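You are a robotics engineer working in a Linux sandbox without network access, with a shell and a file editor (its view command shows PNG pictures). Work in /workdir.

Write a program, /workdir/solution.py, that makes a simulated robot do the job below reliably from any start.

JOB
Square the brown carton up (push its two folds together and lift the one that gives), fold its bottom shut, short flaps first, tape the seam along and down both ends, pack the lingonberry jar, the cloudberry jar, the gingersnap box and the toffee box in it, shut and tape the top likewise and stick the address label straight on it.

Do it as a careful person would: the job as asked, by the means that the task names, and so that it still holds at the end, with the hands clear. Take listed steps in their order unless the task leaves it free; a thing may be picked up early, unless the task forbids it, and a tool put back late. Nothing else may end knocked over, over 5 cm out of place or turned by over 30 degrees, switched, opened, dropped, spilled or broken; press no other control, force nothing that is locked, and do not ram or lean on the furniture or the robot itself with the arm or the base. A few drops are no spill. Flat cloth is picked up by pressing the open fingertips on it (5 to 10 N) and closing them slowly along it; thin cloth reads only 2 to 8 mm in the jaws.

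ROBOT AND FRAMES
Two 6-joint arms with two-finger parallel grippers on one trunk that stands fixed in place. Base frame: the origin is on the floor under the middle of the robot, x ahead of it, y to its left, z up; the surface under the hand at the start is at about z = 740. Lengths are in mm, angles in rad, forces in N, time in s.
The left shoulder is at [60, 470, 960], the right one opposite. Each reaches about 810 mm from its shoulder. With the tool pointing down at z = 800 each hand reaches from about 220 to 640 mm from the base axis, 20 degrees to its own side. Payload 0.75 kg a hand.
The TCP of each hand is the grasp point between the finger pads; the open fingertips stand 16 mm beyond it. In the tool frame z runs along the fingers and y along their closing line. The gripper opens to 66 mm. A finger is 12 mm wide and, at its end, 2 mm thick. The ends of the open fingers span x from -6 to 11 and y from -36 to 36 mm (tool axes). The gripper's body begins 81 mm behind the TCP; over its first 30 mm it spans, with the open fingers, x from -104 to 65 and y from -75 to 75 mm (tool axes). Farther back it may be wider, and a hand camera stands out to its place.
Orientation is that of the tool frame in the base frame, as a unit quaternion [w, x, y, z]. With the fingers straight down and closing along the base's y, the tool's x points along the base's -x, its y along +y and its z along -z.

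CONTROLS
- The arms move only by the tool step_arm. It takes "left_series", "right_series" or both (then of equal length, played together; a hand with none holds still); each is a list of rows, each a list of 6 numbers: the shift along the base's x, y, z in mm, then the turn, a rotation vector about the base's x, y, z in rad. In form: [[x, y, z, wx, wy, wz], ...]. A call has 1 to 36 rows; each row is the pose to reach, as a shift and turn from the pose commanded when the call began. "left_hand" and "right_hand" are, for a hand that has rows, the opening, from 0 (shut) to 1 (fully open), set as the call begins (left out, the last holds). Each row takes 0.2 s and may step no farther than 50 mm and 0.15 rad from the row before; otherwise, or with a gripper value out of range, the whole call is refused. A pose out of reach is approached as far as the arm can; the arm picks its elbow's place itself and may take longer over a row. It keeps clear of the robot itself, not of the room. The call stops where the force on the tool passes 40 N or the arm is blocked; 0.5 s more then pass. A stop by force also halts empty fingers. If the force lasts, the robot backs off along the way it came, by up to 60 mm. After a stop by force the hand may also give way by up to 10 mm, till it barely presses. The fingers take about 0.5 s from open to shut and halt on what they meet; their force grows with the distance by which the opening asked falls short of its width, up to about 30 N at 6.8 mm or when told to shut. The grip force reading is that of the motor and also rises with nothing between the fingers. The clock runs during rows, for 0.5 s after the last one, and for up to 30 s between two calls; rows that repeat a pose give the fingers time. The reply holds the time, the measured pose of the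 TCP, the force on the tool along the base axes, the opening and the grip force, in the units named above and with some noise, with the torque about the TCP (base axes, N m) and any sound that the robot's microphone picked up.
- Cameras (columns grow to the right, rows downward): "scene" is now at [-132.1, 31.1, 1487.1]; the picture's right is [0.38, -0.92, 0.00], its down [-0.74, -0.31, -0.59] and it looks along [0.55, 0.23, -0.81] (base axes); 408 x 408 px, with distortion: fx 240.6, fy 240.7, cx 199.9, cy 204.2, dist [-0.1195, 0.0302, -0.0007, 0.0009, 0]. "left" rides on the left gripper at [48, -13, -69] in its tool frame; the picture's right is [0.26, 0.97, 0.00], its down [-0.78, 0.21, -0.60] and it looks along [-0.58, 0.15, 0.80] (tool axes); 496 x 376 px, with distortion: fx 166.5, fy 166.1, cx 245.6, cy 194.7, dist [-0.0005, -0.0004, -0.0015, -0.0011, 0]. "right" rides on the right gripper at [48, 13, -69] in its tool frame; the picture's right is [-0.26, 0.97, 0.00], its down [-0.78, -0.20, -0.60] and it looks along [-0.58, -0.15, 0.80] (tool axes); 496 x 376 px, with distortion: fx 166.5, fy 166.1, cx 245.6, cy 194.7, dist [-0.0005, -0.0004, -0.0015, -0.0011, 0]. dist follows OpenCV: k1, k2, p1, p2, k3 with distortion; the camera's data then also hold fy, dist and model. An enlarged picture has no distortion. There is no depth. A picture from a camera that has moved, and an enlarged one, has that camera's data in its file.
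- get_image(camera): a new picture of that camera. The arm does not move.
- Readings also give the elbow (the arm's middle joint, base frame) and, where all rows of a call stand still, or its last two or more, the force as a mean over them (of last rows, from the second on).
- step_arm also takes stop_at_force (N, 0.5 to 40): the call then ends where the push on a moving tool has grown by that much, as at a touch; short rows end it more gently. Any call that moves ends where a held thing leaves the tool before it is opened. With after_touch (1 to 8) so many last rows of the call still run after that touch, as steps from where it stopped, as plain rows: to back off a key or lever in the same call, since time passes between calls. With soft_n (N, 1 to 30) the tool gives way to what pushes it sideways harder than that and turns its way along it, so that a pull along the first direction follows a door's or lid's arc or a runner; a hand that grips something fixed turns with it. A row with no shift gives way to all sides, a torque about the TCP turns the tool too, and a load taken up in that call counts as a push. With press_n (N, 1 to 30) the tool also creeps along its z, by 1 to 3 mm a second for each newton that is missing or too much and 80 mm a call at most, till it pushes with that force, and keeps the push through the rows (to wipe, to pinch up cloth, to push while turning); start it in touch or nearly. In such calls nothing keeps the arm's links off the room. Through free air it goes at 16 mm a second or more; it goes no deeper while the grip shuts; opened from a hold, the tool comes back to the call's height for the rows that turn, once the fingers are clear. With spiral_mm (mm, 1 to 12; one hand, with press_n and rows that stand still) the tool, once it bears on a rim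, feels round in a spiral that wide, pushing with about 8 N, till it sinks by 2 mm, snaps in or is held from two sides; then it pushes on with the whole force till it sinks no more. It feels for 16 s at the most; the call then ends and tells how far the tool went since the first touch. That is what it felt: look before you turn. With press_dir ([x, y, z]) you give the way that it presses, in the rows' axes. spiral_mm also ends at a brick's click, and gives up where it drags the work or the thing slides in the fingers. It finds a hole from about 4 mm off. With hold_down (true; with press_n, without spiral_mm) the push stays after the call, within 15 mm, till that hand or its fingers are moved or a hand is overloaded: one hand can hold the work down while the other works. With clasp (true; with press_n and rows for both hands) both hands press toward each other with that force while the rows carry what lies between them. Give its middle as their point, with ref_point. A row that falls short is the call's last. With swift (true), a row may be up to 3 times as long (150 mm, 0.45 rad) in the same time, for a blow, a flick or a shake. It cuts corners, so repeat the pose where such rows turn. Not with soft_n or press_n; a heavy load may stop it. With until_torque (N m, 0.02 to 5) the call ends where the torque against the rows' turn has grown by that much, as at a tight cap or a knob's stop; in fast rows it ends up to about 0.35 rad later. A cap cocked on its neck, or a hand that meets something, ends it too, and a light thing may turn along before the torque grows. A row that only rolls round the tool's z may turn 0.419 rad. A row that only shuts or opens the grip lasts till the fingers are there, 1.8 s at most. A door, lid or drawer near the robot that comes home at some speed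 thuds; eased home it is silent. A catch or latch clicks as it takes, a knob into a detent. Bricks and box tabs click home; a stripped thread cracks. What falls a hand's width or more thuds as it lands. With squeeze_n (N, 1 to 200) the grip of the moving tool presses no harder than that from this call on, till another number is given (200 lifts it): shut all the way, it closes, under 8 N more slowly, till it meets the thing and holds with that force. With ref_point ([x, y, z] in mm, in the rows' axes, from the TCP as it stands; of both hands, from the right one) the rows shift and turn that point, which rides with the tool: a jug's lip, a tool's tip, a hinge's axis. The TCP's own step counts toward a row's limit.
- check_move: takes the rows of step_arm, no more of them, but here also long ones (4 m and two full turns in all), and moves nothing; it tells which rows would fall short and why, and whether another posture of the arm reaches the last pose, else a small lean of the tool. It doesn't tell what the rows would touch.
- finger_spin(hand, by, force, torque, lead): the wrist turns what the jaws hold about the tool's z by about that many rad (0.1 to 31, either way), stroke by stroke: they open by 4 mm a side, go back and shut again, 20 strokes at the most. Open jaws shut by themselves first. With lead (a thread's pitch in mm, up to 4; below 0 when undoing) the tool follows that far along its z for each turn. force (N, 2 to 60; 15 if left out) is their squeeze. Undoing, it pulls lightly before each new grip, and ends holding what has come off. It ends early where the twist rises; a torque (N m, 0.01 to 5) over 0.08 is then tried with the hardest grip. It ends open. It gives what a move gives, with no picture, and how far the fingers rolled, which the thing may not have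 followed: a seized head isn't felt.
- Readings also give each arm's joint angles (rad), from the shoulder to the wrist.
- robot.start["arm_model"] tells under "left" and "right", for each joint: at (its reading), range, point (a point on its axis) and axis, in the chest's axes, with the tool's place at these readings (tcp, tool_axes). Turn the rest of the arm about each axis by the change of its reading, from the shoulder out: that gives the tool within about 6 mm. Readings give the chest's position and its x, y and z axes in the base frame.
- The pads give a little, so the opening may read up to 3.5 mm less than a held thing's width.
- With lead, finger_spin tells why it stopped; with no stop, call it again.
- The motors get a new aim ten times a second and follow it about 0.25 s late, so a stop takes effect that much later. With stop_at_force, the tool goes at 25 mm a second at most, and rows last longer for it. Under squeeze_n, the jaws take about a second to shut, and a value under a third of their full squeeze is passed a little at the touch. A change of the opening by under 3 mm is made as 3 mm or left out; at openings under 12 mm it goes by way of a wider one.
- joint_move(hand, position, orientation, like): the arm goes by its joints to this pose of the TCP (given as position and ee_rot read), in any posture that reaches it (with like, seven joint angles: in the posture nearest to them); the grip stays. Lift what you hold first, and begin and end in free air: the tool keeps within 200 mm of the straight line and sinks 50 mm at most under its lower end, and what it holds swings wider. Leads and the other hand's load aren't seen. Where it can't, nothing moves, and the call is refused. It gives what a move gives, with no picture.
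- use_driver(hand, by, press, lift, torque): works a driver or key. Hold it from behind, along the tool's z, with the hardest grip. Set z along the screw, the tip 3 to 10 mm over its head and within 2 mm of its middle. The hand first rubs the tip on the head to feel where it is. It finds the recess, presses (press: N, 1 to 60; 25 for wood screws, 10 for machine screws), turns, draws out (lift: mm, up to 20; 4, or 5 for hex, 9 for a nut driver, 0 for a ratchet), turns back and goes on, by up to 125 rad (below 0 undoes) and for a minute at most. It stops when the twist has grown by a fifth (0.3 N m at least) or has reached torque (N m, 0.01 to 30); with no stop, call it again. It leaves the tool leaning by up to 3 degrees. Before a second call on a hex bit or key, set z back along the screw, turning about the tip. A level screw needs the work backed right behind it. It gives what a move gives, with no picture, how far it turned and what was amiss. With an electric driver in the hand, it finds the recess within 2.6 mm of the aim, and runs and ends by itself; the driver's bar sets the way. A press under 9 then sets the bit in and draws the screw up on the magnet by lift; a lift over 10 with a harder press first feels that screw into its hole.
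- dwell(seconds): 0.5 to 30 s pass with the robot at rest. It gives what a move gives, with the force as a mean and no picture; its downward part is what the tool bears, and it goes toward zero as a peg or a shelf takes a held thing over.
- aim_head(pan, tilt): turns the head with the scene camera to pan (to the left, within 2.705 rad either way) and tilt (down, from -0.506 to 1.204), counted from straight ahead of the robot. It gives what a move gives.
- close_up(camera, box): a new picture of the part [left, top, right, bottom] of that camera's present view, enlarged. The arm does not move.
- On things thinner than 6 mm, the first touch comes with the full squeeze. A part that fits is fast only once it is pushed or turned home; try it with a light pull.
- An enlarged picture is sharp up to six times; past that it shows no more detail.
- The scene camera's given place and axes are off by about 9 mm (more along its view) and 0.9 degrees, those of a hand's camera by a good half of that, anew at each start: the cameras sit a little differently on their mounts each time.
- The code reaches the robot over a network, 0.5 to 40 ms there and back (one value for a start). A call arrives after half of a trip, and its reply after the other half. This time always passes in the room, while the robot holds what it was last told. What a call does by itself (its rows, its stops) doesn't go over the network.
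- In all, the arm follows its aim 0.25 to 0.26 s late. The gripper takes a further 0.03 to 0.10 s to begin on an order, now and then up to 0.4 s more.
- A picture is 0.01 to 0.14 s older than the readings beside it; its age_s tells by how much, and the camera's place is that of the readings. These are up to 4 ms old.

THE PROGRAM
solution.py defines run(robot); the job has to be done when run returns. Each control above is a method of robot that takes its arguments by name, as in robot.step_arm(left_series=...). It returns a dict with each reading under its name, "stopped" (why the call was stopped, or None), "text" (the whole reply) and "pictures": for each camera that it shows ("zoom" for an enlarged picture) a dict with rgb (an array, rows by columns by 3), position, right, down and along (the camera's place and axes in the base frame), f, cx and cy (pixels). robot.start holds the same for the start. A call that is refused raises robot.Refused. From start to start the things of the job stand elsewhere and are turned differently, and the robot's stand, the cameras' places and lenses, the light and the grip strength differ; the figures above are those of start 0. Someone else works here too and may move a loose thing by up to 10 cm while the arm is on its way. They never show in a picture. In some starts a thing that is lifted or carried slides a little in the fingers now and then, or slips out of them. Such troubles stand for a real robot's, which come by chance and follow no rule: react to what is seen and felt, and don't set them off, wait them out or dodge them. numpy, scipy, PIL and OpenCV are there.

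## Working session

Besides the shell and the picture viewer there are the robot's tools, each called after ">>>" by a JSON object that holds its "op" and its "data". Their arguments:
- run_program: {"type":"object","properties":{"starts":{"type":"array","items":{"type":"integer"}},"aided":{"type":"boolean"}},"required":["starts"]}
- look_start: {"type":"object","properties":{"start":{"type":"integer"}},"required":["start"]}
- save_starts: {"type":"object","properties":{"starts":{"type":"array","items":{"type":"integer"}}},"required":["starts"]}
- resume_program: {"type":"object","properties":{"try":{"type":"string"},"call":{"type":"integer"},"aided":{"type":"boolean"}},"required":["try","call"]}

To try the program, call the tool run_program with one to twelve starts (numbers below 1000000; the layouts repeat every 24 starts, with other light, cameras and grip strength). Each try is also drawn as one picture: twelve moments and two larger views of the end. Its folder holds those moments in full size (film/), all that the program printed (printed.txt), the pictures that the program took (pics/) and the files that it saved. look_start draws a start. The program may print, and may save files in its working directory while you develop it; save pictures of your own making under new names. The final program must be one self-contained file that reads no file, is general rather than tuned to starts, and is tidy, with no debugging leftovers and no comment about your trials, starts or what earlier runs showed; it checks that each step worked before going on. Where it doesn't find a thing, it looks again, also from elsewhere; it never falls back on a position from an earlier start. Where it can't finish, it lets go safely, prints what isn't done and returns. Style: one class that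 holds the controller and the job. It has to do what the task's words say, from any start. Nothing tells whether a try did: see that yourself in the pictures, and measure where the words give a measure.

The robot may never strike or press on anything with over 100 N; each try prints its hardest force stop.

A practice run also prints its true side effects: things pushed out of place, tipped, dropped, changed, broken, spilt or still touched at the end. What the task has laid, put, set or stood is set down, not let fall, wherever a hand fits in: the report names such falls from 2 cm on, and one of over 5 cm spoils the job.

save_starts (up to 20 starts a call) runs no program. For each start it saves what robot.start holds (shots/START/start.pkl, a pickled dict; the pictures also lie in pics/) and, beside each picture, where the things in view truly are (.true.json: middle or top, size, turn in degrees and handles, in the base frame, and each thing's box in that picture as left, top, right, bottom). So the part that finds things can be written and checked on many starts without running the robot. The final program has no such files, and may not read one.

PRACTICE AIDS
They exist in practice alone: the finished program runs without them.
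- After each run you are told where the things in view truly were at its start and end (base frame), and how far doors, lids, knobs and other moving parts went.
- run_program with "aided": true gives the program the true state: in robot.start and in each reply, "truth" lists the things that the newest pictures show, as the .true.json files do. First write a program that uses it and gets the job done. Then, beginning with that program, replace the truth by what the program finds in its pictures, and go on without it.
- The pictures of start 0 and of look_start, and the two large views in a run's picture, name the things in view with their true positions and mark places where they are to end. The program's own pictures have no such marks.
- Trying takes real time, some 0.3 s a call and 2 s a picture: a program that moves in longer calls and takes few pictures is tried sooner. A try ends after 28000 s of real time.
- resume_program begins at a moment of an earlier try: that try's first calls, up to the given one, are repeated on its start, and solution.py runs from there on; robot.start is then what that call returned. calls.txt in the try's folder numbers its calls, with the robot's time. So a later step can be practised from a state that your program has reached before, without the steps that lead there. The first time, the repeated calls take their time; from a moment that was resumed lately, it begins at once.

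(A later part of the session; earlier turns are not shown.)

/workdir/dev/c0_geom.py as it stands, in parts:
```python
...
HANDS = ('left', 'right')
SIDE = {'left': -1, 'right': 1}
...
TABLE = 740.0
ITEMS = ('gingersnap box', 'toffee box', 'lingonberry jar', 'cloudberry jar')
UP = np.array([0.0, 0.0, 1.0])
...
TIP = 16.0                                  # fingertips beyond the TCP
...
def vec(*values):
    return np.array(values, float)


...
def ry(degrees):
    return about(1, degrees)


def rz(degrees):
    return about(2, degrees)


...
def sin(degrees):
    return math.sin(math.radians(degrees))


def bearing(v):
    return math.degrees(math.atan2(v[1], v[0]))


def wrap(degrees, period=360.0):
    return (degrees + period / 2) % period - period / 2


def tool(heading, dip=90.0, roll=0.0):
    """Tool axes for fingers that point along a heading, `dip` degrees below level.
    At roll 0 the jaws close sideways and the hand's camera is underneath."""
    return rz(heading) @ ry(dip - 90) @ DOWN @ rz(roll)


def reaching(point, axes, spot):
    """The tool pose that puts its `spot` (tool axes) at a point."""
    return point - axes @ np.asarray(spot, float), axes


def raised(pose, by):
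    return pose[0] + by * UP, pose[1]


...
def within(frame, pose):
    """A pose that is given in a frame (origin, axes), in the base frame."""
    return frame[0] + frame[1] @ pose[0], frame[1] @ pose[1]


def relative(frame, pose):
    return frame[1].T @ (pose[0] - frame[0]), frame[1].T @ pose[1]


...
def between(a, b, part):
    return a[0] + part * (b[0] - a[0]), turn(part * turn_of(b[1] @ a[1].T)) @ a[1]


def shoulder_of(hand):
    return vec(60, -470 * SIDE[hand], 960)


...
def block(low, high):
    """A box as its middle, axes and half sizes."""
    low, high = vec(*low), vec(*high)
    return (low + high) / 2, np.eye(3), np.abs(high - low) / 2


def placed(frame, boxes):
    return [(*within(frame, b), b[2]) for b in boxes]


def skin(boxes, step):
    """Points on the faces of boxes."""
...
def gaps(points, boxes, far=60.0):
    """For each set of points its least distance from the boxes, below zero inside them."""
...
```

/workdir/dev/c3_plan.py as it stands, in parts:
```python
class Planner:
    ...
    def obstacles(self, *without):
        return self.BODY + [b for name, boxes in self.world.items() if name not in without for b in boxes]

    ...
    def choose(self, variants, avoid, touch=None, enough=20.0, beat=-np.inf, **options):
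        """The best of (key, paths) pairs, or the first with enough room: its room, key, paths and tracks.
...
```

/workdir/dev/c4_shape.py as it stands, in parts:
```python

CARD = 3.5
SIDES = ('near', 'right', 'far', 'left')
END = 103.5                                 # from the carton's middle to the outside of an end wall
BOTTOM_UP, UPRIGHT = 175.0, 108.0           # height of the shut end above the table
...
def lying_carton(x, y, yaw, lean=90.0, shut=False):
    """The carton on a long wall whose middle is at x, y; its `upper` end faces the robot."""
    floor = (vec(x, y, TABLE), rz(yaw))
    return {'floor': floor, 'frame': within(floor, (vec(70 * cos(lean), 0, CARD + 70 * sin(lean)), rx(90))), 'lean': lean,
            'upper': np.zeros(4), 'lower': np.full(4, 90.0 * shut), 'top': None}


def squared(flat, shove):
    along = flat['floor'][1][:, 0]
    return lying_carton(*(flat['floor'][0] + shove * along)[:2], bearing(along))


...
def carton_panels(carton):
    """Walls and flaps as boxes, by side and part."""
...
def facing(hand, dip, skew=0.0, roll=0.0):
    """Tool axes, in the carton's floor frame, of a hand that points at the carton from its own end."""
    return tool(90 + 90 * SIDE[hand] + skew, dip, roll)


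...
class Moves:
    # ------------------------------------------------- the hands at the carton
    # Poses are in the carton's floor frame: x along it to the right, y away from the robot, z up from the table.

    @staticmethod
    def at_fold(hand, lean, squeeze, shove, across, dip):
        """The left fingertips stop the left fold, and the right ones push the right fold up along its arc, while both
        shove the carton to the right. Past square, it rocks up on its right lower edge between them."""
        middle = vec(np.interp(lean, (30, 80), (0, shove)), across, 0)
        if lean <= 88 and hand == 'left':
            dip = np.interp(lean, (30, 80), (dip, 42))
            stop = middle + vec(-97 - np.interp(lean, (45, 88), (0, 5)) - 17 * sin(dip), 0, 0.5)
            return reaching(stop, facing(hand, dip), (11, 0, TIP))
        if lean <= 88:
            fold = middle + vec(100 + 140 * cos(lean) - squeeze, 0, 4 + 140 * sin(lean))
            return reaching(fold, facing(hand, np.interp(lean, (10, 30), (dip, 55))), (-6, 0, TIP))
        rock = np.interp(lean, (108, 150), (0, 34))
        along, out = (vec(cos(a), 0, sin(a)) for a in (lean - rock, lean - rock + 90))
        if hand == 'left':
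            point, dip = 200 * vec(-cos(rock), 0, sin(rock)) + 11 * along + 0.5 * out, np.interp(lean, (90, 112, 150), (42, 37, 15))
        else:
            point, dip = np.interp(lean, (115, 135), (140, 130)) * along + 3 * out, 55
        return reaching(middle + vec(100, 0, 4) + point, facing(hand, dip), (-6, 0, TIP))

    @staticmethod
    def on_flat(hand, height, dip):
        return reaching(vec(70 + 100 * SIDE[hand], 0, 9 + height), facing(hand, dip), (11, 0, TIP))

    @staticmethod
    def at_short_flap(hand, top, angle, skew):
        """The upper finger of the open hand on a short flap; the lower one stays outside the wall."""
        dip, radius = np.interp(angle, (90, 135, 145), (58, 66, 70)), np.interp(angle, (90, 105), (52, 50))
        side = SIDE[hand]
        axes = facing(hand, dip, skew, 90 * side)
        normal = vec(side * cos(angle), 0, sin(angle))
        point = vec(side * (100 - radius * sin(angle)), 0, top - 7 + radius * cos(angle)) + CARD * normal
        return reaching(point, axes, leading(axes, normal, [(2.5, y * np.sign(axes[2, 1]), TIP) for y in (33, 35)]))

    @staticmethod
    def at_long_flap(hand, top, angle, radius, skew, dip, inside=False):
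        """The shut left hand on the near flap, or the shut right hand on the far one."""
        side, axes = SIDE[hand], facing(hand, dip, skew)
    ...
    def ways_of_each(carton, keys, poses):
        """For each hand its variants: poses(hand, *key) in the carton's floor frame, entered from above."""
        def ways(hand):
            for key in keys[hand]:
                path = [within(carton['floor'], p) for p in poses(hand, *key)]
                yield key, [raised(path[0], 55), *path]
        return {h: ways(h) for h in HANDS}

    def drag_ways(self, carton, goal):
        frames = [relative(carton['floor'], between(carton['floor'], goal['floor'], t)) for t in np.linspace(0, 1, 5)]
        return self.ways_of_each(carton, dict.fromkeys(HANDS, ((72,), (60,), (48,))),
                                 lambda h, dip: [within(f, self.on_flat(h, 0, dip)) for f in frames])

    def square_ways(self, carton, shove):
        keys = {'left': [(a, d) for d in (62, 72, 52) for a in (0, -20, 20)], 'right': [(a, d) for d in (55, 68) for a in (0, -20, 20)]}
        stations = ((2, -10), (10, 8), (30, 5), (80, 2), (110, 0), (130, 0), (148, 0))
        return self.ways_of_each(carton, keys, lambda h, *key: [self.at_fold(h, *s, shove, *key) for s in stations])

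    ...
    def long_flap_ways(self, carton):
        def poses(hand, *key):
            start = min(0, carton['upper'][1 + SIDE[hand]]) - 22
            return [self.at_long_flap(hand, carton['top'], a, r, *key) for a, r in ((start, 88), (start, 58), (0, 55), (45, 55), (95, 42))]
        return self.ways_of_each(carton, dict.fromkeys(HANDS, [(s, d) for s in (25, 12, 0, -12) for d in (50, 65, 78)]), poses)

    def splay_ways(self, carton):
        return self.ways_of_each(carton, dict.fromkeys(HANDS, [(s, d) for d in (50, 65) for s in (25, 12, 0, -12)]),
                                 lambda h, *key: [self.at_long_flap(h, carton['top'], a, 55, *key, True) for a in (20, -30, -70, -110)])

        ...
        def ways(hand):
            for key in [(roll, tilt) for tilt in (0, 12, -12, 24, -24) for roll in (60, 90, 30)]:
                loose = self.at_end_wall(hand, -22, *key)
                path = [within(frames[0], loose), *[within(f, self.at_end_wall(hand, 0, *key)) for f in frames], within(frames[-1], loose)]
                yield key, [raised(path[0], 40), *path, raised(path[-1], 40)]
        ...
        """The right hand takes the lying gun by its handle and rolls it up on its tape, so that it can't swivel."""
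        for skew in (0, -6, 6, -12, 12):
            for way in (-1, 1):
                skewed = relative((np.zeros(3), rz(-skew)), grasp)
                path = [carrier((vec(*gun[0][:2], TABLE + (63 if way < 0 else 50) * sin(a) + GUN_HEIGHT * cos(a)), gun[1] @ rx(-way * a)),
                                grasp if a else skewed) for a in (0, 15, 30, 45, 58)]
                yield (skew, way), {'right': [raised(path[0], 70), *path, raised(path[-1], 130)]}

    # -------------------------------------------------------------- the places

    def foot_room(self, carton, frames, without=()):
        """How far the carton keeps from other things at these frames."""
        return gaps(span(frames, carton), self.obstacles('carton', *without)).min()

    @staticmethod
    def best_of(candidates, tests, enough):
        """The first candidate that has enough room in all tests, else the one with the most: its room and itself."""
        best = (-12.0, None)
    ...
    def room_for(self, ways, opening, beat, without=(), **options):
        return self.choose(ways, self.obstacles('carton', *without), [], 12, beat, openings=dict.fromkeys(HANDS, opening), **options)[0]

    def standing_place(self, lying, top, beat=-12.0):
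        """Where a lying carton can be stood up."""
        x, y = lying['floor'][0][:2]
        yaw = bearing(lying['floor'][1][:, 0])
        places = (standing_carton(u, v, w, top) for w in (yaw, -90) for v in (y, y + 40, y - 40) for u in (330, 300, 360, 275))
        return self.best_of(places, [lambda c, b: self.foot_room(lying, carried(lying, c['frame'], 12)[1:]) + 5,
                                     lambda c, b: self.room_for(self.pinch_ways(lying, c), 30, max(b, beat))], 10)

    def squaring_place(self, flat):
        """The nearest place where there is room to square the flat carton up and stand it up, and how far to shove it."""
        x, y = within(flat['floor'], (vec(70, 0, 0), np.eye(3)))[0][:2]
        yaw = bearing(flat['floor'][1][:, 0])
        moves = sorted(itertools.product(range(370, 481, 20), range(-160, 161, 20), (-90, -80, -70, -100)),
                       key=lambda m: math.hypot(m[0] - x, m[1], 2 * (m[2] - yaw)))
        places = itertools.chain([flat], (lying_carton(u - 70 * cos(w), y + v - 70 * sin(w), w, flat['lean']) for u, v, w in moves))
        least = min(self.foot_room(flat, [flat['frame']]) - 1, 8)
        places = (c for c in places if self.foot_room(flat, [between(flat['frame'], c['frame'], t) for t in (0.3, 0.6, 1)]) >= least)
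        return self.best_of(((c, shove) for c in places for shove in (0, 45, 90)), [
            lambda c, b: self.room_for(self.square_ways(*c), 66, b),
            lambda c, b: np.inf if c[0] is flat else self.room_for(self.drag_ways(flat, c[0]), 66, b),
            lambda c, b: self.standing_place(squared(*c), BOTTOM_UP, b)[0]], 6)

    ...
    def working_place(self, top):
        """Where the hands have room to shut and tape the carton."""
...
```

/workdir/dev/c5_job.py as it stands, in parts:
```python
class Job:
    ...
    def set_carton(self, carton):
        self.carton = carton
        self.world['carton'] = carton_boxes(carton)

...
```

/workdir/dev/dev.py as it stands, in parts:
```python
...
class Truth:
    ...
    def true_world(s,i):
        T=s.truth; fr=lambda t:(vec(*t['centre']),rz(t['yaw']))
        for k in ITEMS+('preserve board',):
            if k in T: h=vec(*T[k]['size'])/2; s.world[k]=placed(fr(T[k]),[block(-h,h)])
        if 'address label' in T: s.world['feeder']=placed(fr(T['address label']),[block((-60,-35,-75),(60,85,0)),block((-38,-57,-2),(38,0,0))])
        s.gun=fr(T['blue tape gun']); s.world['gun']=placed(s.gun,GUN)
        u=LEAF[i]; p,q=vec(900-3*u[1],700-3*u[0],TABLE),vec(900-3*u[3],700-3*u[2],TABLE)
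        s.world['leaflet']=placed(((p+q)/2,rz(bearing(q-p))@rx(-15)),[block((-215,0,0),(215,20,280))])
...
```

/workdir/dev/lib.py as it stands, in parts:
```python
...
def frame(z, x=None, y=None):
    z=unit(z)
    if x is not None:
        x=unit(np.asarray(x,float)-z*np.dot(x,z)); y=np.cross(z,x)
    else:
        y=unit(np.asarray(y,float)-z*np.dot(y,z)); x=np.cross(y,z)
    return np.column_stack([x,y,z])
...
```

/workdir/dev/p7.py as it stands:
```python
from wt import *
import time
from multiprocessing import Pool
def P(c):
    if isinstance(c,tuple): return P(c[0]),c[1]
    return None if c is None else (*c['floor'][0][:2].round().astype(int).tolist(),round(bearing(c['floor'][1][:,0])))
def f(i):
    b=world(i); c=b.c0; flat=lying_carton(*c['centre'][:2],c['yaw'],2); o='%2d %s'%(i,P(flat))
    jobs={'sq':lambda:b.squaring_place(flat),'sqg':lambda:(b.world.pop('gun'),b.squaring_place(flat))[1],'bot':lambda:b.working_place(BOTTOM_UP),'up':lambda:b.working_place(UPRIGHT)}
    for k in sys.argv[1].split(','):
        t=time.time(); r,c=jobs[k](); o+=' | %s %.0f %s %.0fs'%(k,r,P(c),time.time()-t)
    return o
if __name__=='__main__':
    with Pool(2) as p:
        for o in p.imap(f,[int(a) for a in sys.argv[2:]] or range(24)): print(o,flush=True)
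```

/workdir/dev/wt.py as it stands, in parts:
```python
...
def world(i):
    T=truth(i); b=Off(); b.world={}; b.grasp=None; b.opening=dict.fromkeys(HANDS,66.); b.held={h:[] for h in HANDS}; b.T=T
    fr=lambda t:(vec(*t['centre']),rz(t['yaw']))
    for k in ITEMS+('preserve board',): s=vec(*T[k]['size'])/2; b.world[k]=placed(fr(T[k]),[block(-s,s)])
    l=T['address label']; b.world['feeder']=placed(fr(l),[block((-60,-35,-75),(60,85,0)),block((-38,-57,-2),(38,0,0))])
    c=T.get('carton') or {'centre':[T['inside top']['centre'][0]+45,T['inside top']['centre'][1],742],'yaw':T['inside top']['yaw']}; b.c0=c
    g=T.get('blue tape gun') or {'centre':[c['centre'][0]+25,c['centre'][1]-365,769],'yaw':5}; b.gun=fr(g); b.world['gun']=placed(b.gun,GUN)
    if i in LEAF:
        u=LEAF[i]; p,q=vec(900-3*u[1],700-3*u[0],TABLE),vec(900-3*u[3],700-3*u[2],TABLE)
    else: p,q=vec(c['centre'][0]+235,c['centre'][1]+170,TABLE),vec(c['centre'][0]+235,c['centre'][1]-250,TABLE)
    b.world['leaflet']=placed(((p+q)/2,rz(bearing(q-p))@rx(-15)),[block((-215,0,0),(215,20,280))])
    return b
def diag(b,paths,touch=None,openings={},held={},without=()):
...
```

View /workdir/pics/m.png

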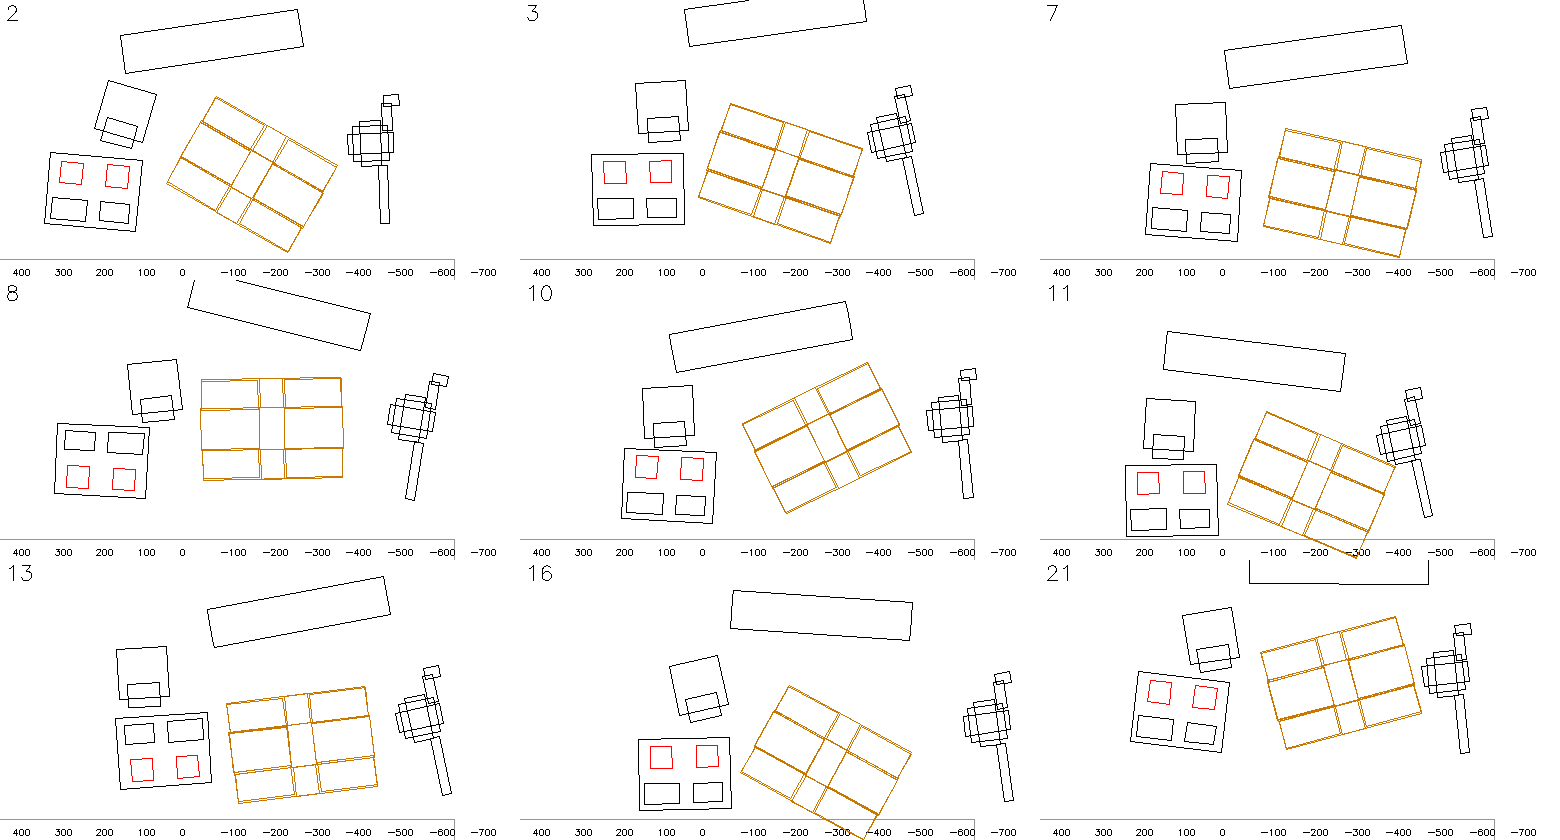

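```bash
cd /workdir/dev; python3 - <<'E'
s=open('c4_shape.py').read()
s=s.replace('''def squared(flat, shove):
    along = flat['floor'][1][:, 0]
    return lying_carton(*(flat['floor'][0] + shove * along)[:2], bearing(along))
''','''def yaw_of(frame):
    return bearing(frame[1][:, 0])


def squared(flat):
    return lying_carton(*flat['floor'][0][:2], yaw_of(flat['floor']))


def item_boxes(name, frame):
    x, y, z = SIZES[name] / 2
    if 'jar' in name:
        return placed(frame, [(np.zeros(3), rz(a), vec(x, 0.42 * y, z)) for a in (0, 45, 90, 135)])
    return placed(frame, [block((-x, -y, -z), (x, y, z))])
''')
s=s.replace("bearing(lying['floor'][1][:, 0])","yaw_of(lying['floor'])").replace("bearing(flat['floor'][1][:, 0])","yaw_of(flat['floor'])")
s=s.replace("CARD = 3.5\n","CARD = 3.5\nSIZES = dict(zip(ITEMS, (vec(85, 50, 40), vec(70, 45, 35), vec(52, 52, 66), vec(52, 52, 66))))\n")
s=s.replace("self.standing_place(squared(*c), BOTTOM_UP, b)","self.standing_place(squared(c[0]), BOTTOM_UP, b)")
s=s.replace('''    def on_flat(hand, height, dip):
        return reaching(vec(70 + 100 * SIDE[hand], 0, 9 + height), facing(hand, dip), (11, 0, TIP))''','''    def on_flat(hand, dip, skew):
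        return reaching(vec(60 + 100 * SIDE[hand], 0, 9), facing(hand, dip, skew), (11, 0, TIP))''')
s=s.replace('''dict.fromkeys(HANDS, ((72,), (60,), (48,))),
                                 lambda h, dip: [within(f, self.on_flat(h, 0, dip)) for f in frames])''','''dict.fromkeys(HANDS, [(d, s) for d in (70, 55, 45) for s in (0, 25, 50, -25)]),
                                 lambda h, *key: [within(f, self.on_flat(h, *key)) for f in frames])''')
s=s.replace("for d in (62, 72, 52) for a in (0, -20, 20)]","for d in (62, 72, 52) for a in (0, -20, 20, -35, 35)]")
s=s.replace("for shove in (0, 45, 90))","for shove in (45, 0, 80))")
open('c4_shape.py','w').write(s)
s=open('wt.py').read()
s=s.replace("    l=T['address label']","    for k in ITEMS: b.world[k]=item_boxes(k,fr(T[k]))\n    l=T['address label']")
open('wt.py','w').write(s)
s=open('dev.py').read()
s=s.replace("        if 'address label' in T:","        s.items={k:fr(T[k]) for k in ITEMS}\n        for k in ITEMS: s.world[k]=item_boxes(k,s.items[k])\n        if 'address label' in T:")
open('dev.py','w').write(s)
E
export OMP_NUM_THREADS=1 OPENBLAS_NUM_THREADS=1; time timeout 570 python3 p7.py sq,sqg 2 3 5 7 8 10 11 13 15 16 17 20 21
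```

```text
 2 (416, -94, -120) | sq 11 ((402, -86, -100), 45) 1s | sqg 11 ((402, -86, -100), 45) 1s
 3 (407, -109, -109) | sq 1 ((382, -106, -100), 45) 8s | sqg 7 ((422, -126, -100), 45) 3s
 5 (440, -160, -99) | sq 9 ((422, -140, -100), 45) 1s | sqg 8 ((440, -160, -99), 45) 0s
 7 (352, -208, -103) | sq 0 ((390, -206, -90), 45) 18s | sqg 0 ((390, -206, -90), 45) 19s
 8 (442, -133, -89) | sq 10 ((430, -133, -90), 80) 0s | sqg 9 ((442, -133, -89), 80) 0s
10 (390, -224, -64) | sq -6 ((426, -181, -70), 45) 16s | sqg -6 ((426, -181, -70), 45) 17s
11 (335, -137, -113) | sq -1 ((406, -116, -70), 80) 33s | sqg 9 ((422, -132, -100), 45) 18s
13 (348, -205, -83) | sq -2 ((390, -204, -90), 80) 10s | sqg -2 ((390, -204, -90), 80) 13s
15 (337, -141, -82) | sq 6 ((430, -100, -90), 45) 15s | sqg 11 ((398, -141, -80), 45) 20s
16 (347, -224, -119) | sq -7 ((402, -196, -100), 45) 26s | sqg -7 ((402, -196, -100), 45) 27s
17 (320, -175, -73) | sq 11 ((398, -153, -80), 45) 15s | sqg 11 ((398, -153, -80), 45) 19s
20 (438, -160, -75) | sq 6 ((426, -122, -70), 80) 15s | sqg 9 ((438, -160, -75), 45) 0s
21 (487, -205, -75) | sq -12 None 11s | sqg 9 ((487, -205, -75), 0) 0s
real	2m34.796s
user	5m4.101s
sys	0m0.094s
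```

```bash
cd /workdir/dev; python3 - <<'E'
s=open('c4_shape.py').read()
s=s.replace("stop = middle + vec(-97 - np.interp(lean, (45, 88), (0, 5)) - 17 * sin(dip), 0, 0.5)","stop = middle + vec(min(0, 1.3 * squeeze) - np.interp(lean, (45, 88), (97, 102)) - 17 * sin(dip), 0, 0.5)")
s=s.replace('''    def on_flat(hand, dip, skew):
        return reaching(vec(60 + 100 * SIDE[hand], 0, 9), facing(hand, dip, skew), (11, 0, TIP))''','''    def on_flat(hand, x, dip, skew):
        return reaching(vec(x, 0, 9), facing(hand, dip, skew), (11, 0, TIP))''')
s=s.replace("return {h: ways(h) for h in HANDS}\n\n    def drag_ways","return {h: ways(h) for h in keys}\n\n    def drag_ways")
a=s.index("    def drag_ways"); b=s.index("    def square_ways")
s=s[:a]+'''    def drag_ways(self, carton, goal):
        """Fingertips press on the flat carton and drag it; it takes both hands to turn it."""
        frames = [relative(carton['floor'], between(carton['floor'], goal['floor'], t)) for t in np.linspace(0, 1, 5)]
        spots = {'left': -40, 'right': 160} if abs(yaw_of(frames[-1])) > 1 else {'right': 80}
        keys = {h: [(x, d, s) for d in (70, 55, 45) for s in (0, 25, 50, -25)] for h, x in spots.items()}
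        return self.ways_of_each(carton, keys, lambda h, *key: [within(f, self.on_flat(h, *key)) for f in frames])

'''+s[b:]
s=s.replace("range(-160, 161, 20), (-90, -80, -70, -100)),","range(-160, 161, 20), {-90, -80, -70, -100, yaw}),")
s=s.replace('''    # -------------------------------------------------------------- the places
''','''    @staticmethod
    def item_grasp(name, dip):
        """The tool's pose in an item's frame."""
        return vec(0, 0, SIZES[name][2] / 2 - (12 if 'jar' in name else 11)), tool(0, dip)

    def item_ways(self, hand, name, frame, dips):
        """Down onto an item, or onto its place, from above."""
        toward = bearing(frame[0] - shoulder_of(hand))
        yaws = toward + np.arange(0, 360, 30) if 'jar' in name else yaw_of(frame) + vec(0, 180)
        for dip in dips:
            for yaw in sorted(yaws, key=lambda a: abs(wrap(a - toward))):
                pose = within((frame[0], rz(yaw)), self.item_grasp(name, dip))
                yield dip, {hand: [raised(pose, 75), pose]}

    def packing_ways(self, name, dips=(78, 85, 70, 62)):
        """The jars go in the middle, and the boxes at the ends, where the hand has to lean inward with them."""
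        half, end = SIZES[name] / 2, 1 - 2 * (ITEMS.index(name) % 2)
        for dip, heading in itertools.product(dips, (90, -90)):
            if 'jar' in name:
                frames = [(vec(0, y * end, 5 + half[2]), rz(heading)) for y in (32, 30)]
            else:
                frames = [within((vec(x * end, y * np.sign(heading), 8), ry(-lean * end)), (vec(end * half[1], 0, half[2]), rz(heading)))
                          for x, lean in ((42, 22), (39, 22), (41, 26), (38, 18)) for y in (60 - half[0], 50 - half[0])]
            for frame in frames:
                frame = within(self.carton['floor'], frame)
                pose = within(frame, self.item_grasp(name, dip))
                yield (dip, frame), {'right': [raised(pose, 185), raised(pose, 60), pose]}

    # -------------------------------------------------------------- the places
''')
s+='''
    def packing_way(self, name, dips=(78, 85, 70, 62)):
        sides = [b for (_, part), b in carton_panels(self.carton).items() if part != 'lower']
        avoid, best = self.obstacles('carton', name) + sides, (-np.inf,)
        for dip in dips:
            held = placed(relative(self.item_grasp(name, dip), (np.zeros(3), np.eye(3))), [block(-SIZES[name] / 2, SIZES[name] / 2)])
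            found = self.choose(self.packing_ways(name, [dip]), avoid, [], 6, openings={'right': SIZES[name][1] + 8},
                                held={'right': [] if 'jar' in name else held}, bends={'right': 1})
            best = max(best, found, key=lambda f: f[0])
        return best

    def item_room(self, hand, name, frame, dips, beat=-np.inf):
        return self.choose(self.item_ways(hand, name, frame, dips), self.obstacles(name), [], 8, beat,
                           openings={hand: min(66, SIZES[name][1] + 16)}, bends={hand: 1})

    def passing_place(self, name, dip):
        """Where the left hand can set an item down for the right hand to take it at this dip."""
        start, half = self.items[name], SIZES[name] / 2
        dips = [d for d in (75, 60, 48) if self.item_room('left', name, start, [d], 0)[0] > 1]
        others = self.obstacles(name, 'preserve board')

        def places():
            for x, y in sorted(itertools.product(range(240, 481, 20), range(-220, 161, 20)), key=lambda p: math.hypot(p[0] - 300, p[1])):
                for yaw in (0,) if 'jar' in name else (-90, -65, -115, -40):
                    points = vec(x, y, TABLE + 4) + skin([block(-half * (1, 1, 0), half * (1, 1, 0))], 30) @ rz(yaw).T
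                    board = gaps(points[:, None], self.world['preserve board'])
                    if board.min() > 10 or gaps((points[:, None] + vec(x, y, TABLE + 4)) / 2, self.world['preserve board']).max() < -3.9:
                        level = TABLE + (0 if board.min() > 10 else 8)
                        if gaps((points + 15 * UP)[None], others)[0] > 18:
                            yield vec(x, y, level + half[2]), rz(yaw)

        room, place = self.best_of(places(), [lambda f, b: self.item_room('right', name, f, [dip], b)[0],
                                              lambda f, b: self.item_room('left', name, f, dips, b)[0]], 8)
        return room, place, dips
'''
open('c4_shape.py','w').write(s)
E
cat > p9.py <<'E'
from wt import *
import time
from multiprocessing import Pool
def f(i):
    b=world(i); T=b.T; b.items={k:(vec(*T[k]['centre']),rz(T[k]['yaw'])) for k in ITEMS}
    r,c=b.working_place(UPRIGHT); c['upper']=vec(-55,0,-55,0); b.set_carton(c); o='%2d %s %.0f'%(i,c['floor'][0][:2],yaw_of(c['floor']))
    o+=' splay %.0f long %.0f'%(b.room_for(b.splay_ways({**c,'upper':np.zeros(4)}),0,-99),b.room_for(b.long_flap_ways(c),0,-99,ITEMS))
    for k in ITEMS:
        t=time.time(); room,(dip,fr),_,_=b.packing_way(k); l=relative(c['floor'],fr)
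        o+='\n   %s pack %.0f dip %d at %s h%.0f'%(k[:6],room,dip,l[0],yaw_of(l))
        r=b.item_room('right',k,b.items[k],[dip])[0]; o+=' direct %.0f'%r
        if r<6: r,p,d=b.passing_place(k,dip); o+=' relay %.0f %s %s'%(r,p and (p[0],round(yaw_of(p))),d)
        b.world[k]=item_boxes(k,(fr[0],rz(yaw_of(fr)))); o+=' %.1fs'%(time.time()-t)
    return o
if __name__=='__main__':
    with Pool(2) as p:
        for o in p.imap(f,[int(a) for a in sys.argv[1:]] or range(24)): print(o,flush=True)
E
export OMP_NUM_THREADS=1 OPENBLAS_NUM_THREADS=1; time timeout 570 python3 p9.py 8 0 7 16 13 21;  python3 p7.py sq 21 10
```

```text
 8 [ 340. -100.] -55 splay 20 long 9
   ginger pack 5 dip 78 at [54.7 17.5 35.9] h90 direct -86 relay -1 (array([260.,  60., 760.]), -40) [75, 60, 48] 0.6s
   toffee pack 2 dip 70 at [-53.3  25.   32.7] h90 direct -159 relay 4 (array([240. ,  80. , 757.5]), -40) [75, 60, 48] 0.7s
   lingon pack -3 dip 85 at [-0. 32. 38.] h90 direct -76 relay 8 (array([240.,  60., 773.]), 0) [75, 60, 48] 0.1s
   cloudb pack -1 dip 85 at [  0. -32.  38.] h90 direct -180 relay 8 (array([240.,  60., 773.]), 0) [75, 60, 48] 0.2s
 0 [ 340. -100.] -55 splay 20 long 9
   ginger pack 5 dip 78 at [54.7 17.5 35.9] h90 direct -305 relay -12 None [] 0.9s
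   toffee pack 2 dip 70 at [-53.3  25.   32.7] h90 direct -167 relay -12 None [] 1.0s
   lingon pack -3 dip 85 at [-0. 32. 38.] h90 direct -340 relay 8 (array([240.,  60., 773.]), 0) [75, 60, 48] 0.2s
   cloudb pack -1 dip 85 at [  0. -32.  38.] h90 direct -232 relay 8 (array([240.,  60., 773.]), 0) [75, 60, 48] 0.2s
 7 [ 420. -140.] -65 splay 7 long -15
   ginger pack 5 dip 78 at [54.7 17.5 35.9] h90 direct -22 relay -2 (array([260., -80., 760.]), -90) [75, 60, 48] 0.7s
   toffee pack 2 dip 70 at [-53.3  25.   32.7] h90 direct 4 relay 5 (array([260. ,   0. , 765.5]), -90) [75, 60, 48] 0.9s
   lingon pack -3 dip 85 at [-0. 32. 38.] h90 direct -74 relay 20 (array([280.,  20., 781.]), 0) [75, 60, 48] 0.1s
   cloudb pack -1 dip 85 at [  0. -32.  38.] h90 direct 3 relay 9 (array([280.,   0., 781.]), 0) [75, 60, 48] 0.1s
16 [ 340. -200.] -45 splay -70 long -86
   ginger pack 5 dip 78 at [54.7 17.5 35.9] h90 direct -6 relay -12 None [] 0.5s
   toffee pack 2 dip 70 at [-53.3  25.   32.7] h90 direct -5 relay -12 None [] 0.7s
   lingon pack -3 dip 85 at [ 0. 32. 38.] h90 direct -40 relay 16 (array([240.,   0., 781.]), 0) [75, 60, 48] 0.1s
   cloudb pack -1 dip 85 at [ -0. -32.  38.] h90 direct 19 0.0s
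13 [ 340. -200.] -45 splay -70 long -86
   ginger pack 5 dip 78 at [54.7 17.5 35.9] h90 direct -0 relay 0 (array([400.,   0., 768.]), -90) [75, 60] 0.5s
   toffee pack 2 dip 70 at [-53.3  25.   32.7] h90 direct -29 relay 5 (array([380. ,  80. , 765.5]), -90) [75, 60, 48] 0.7s
   lingon pack -3 dip 85 at [ 0. 32. 38.] h90 direct 10 0.0s
   cloudb pack -1 dip 85 at [ -0. -32.  38.] h90 direct -27 relay 13 (array([300.,   0., 781.]), 0) [75, 60, 48] 0.0s
21 [ 340. -120.] -55 splay 20 long 20
   ginger pack 5 dip 78 at [54.7 17.5 35.9] h90 direct -102 relay 10 (array([280.,  80., 760.]), -90) [75, 60, 48] 0.3s
   toffee pack 2 dip 70 at [-53.3  25.   32.7] h90 direct -2 relay 9 (array([260. ,  80. , 757.5]), -40) [75, 60, 48] 0.3s
   lingon pack -3 dip 85 at [-0. 32. 38.] h90 direct -161 relay 10 (array([260.,  60., 773.]), 0) [75, 60, 48] 0.2s
   cloudb pack -1 dip 85 at [  0. -32.  38.] h90 direct -66 relay 10 (array([260.,  60., 773.]), 0) [75, 60, 48] 0.3s
21 (487, -205, -75) | sq 8 ((392, -145, -75), 80) 6s
10 (390, -224, -64) | sq -6 ((426, -181, -70), 45) 17s
real	0m12.411s
user	0m22.254s
sys	0m1.563s
```

```bash
cd /workdir/dev; cat > p8.py <<'E'
from wt import *
for i in (0,8,16):
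    b=world(i); T=b.T; b.items={k:(vec(*T[k]['centre']),rz(T[k]['yaw'])) for k in ITEMS}
    r,c=b.working_place(UPRIGHT); c['upper']=vec(-55,0,-55,0); b.set_carton(c)
    for k in ITEMS[:2]:
        print(i,k,b.items[k][0],T[k]['yaw'])
        for d,p in b.item_ways('left',k,b.items[k],(90,75,60)): print('   ',d,diag(b,p,[],{'left':62},without=(k,)))
        if i==0: break
    if i==8:
      k=ITEMS[0]
      for pl in ((260,60,-40),(270,50,-90),(260,40,-115),(440,0,-40)):
        f=vec(*pl[:2],760),rz(pl[2]); print(pl)
        for h,dd in(('right',[78]),('left',[75,60])):
            d=b.item_room(h,k,f,dd); print('    ',d[1],diag(b,d[2],[],{h:62},without=(k,)))
E
python3 p8.py
```

```text
0 gingersnap box [236. 447. 768.] -98.0
    90 l+ room 39@3/4 q[  7   2 157   0  21  89] body -9@3 lingon 9@3 preser 13@3
    90 l+ room 39@3/4 q[  7   2 157   0  21 -91] body -9@3 lingon 9@3 preser 13@3
    75 l+ room 49@3/4 q[ 24   5 156 -33  27 136] body -10@3 lingon 4@3 preser 11@3
    75 l+ room 49@3/4 q[  -9    5  156   33   27 -137] body -7@3 lingon 4@3 preser 11@3
    60 l- room 59@3/4 q[ 37  13 152 137 -39 -21] body -19@3 lingon 4@3 preser 10@3
    60 l- room 59@0/4 q[ -22   -7  150 -149  -57   38] body -9@3 lingon 4@3 preser 10@3
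8 gingersnap box [408. 148. 768.] 87.0
    90 l+ room 73@3/4 q[ 43  39  88   0  53 -50] lingon 10@3 preser 13@3 feeder 13@3 carton -0@3
    90 l+ room 73@3/4 q[ 43  39  88   0  53 130] lingon 9@3 preser 13@3 feeder 13@3
    75 l+ room 83@3/4 q[ 38  35  97  19  41 -69] lingon 4@3 preser 11@3 feeder 12@3 carton 18@3
    75 l+ room 56@3/4 q[ 47  45  77 -11  69 139] lingon 4@3 preser 11@3 feeder 2@3 carton 12@2
    60 l+ room 79@3/4 q[ 32  34 104  48  36 -99] lingon 5@3 preser 10@3 feeder 17@3
    60 l+ room 33@3/4 q[ 51  54  64 -20  86 143] lingon 5@3 preser 10@3 feeder 2@3 carton 4@3
8 toffee box [414. 258. 765.] 87.0
    90 l+ room 94@3/4 q[ 31  31 105   0  44 -62] cloudb 10@3 preser 8@3
    90 l+ room 94@3/4 q[ 31  31 105   0  44 118] cloudb 9@3 preser 8@3
    75 l+ room 82@3/4 q[ 24  29 111  24  37 -87] cloudb 4@3 preser 5@3
    75 l+ room 82@3/4 q[ 37  35  98 -15  56 133] cloudb 4@3 preser 5@3
    60 l+ room 87@3/4 q[  17   30  114   50   39 -117] cloudb 4@3 preser 4@3
    60 l+ room 65@3/4 q[ 42  42  90 -25  70 142] ginger 13@3 cloudb 4@3 preser 4@3
(260, 60, -40)
     78 r+ room 5@0/4 q[ 73  57  40 -11  88 114] body 1@3 preser 10@3 carton 2@2
     75 l+ room 27@3/4 q[  62   45   79    6   70 -161] preser 11@3 carton -1@2
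(270, 50, -90)
     78 r+ room 48@3/4 q[ 66  48  72   6  49 -27] body 16@3 carton -2@2
     75 l+ room 68@3/4 q[ 60  33 103  14  32 -41] body 16@3 lingon 9@3 carton 0@3
(260, 40, -115)
     78 r+ room 56@3/4 q[69 45 78 -1 45  5] body -0@3 carton -2@3
     75 l+ room 80@3/4 q[ 60  36  97  19  40 -69] body 14@3 carton 0@3
(440, 0, -40)
     78 r+ room -23@3/4 q[ 47  75  17  12  88 -93] feeder -11@3 carton -2@0
     75 l+ room 31@3/4 q[52 55 59 -4 51 14] feeder 2@3 carton -2@1
16 gingersnap box [239. 109. 768.] -89.0
    90 l+ room 99@3/4 q[ 64  29 108   0  44 -25] body -3@3 lingon 10@3 preser 13@3
    90 l+ room 44@2/4 q[ 64  25 107   0  47 155] body -3@3 lingon 9@3 preser 13@3
    75 l+ room 50@3/4 q[ 60  24 119  17  25 -44] body -8@3 lingon 4@3 preser 11@3
    75 l+ room 27@3/4 q[ 66  36  95  -6  63 161] body -8@3 lingon 4@3 preser 11@3
    60 l+ room 27@3/4 q[  56   23  129   80   16 -109] body -10@3 lingon 5@3 preser 10@3
    60 l+ room 21@3/4 q[ 69  45  82 -10  82 164] body -9@3 lingon 5@3 preser 10@3
16 toffee box [242.  -1. 765.] -89.0
    90 l+ room 58@3/4 q[ 69  44  78   0  57 -20] body -4@3 cloudb 10@3 preser 8@3 carton 9@3
    90 l+ room 31@2/4 q[ 69  42  78   0  60 160] body -4@3 cloudb 9@3 preser 8@3
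    75 l+ room 76@3/4 q[ 67  38  93  10  35 -30] body -7@3 cloudb 4@3 preser 5@3
    75 l+ room 22@3/4 q[ 71  55  59  -5  81 163] body -6@3 cloudb 4@3 preser 5@3
    60 l+ room 31@3/4 q[ 64  34 105  45  17 -65] body -13@3 ginger 13@3 cloudb 4@3 preser 4@3
    60 l+ room -15@3/4 q[ 72  72  27  -9 109 162] body -11@3 cloudb 4@3 preser 4@3 carton 5@3
```

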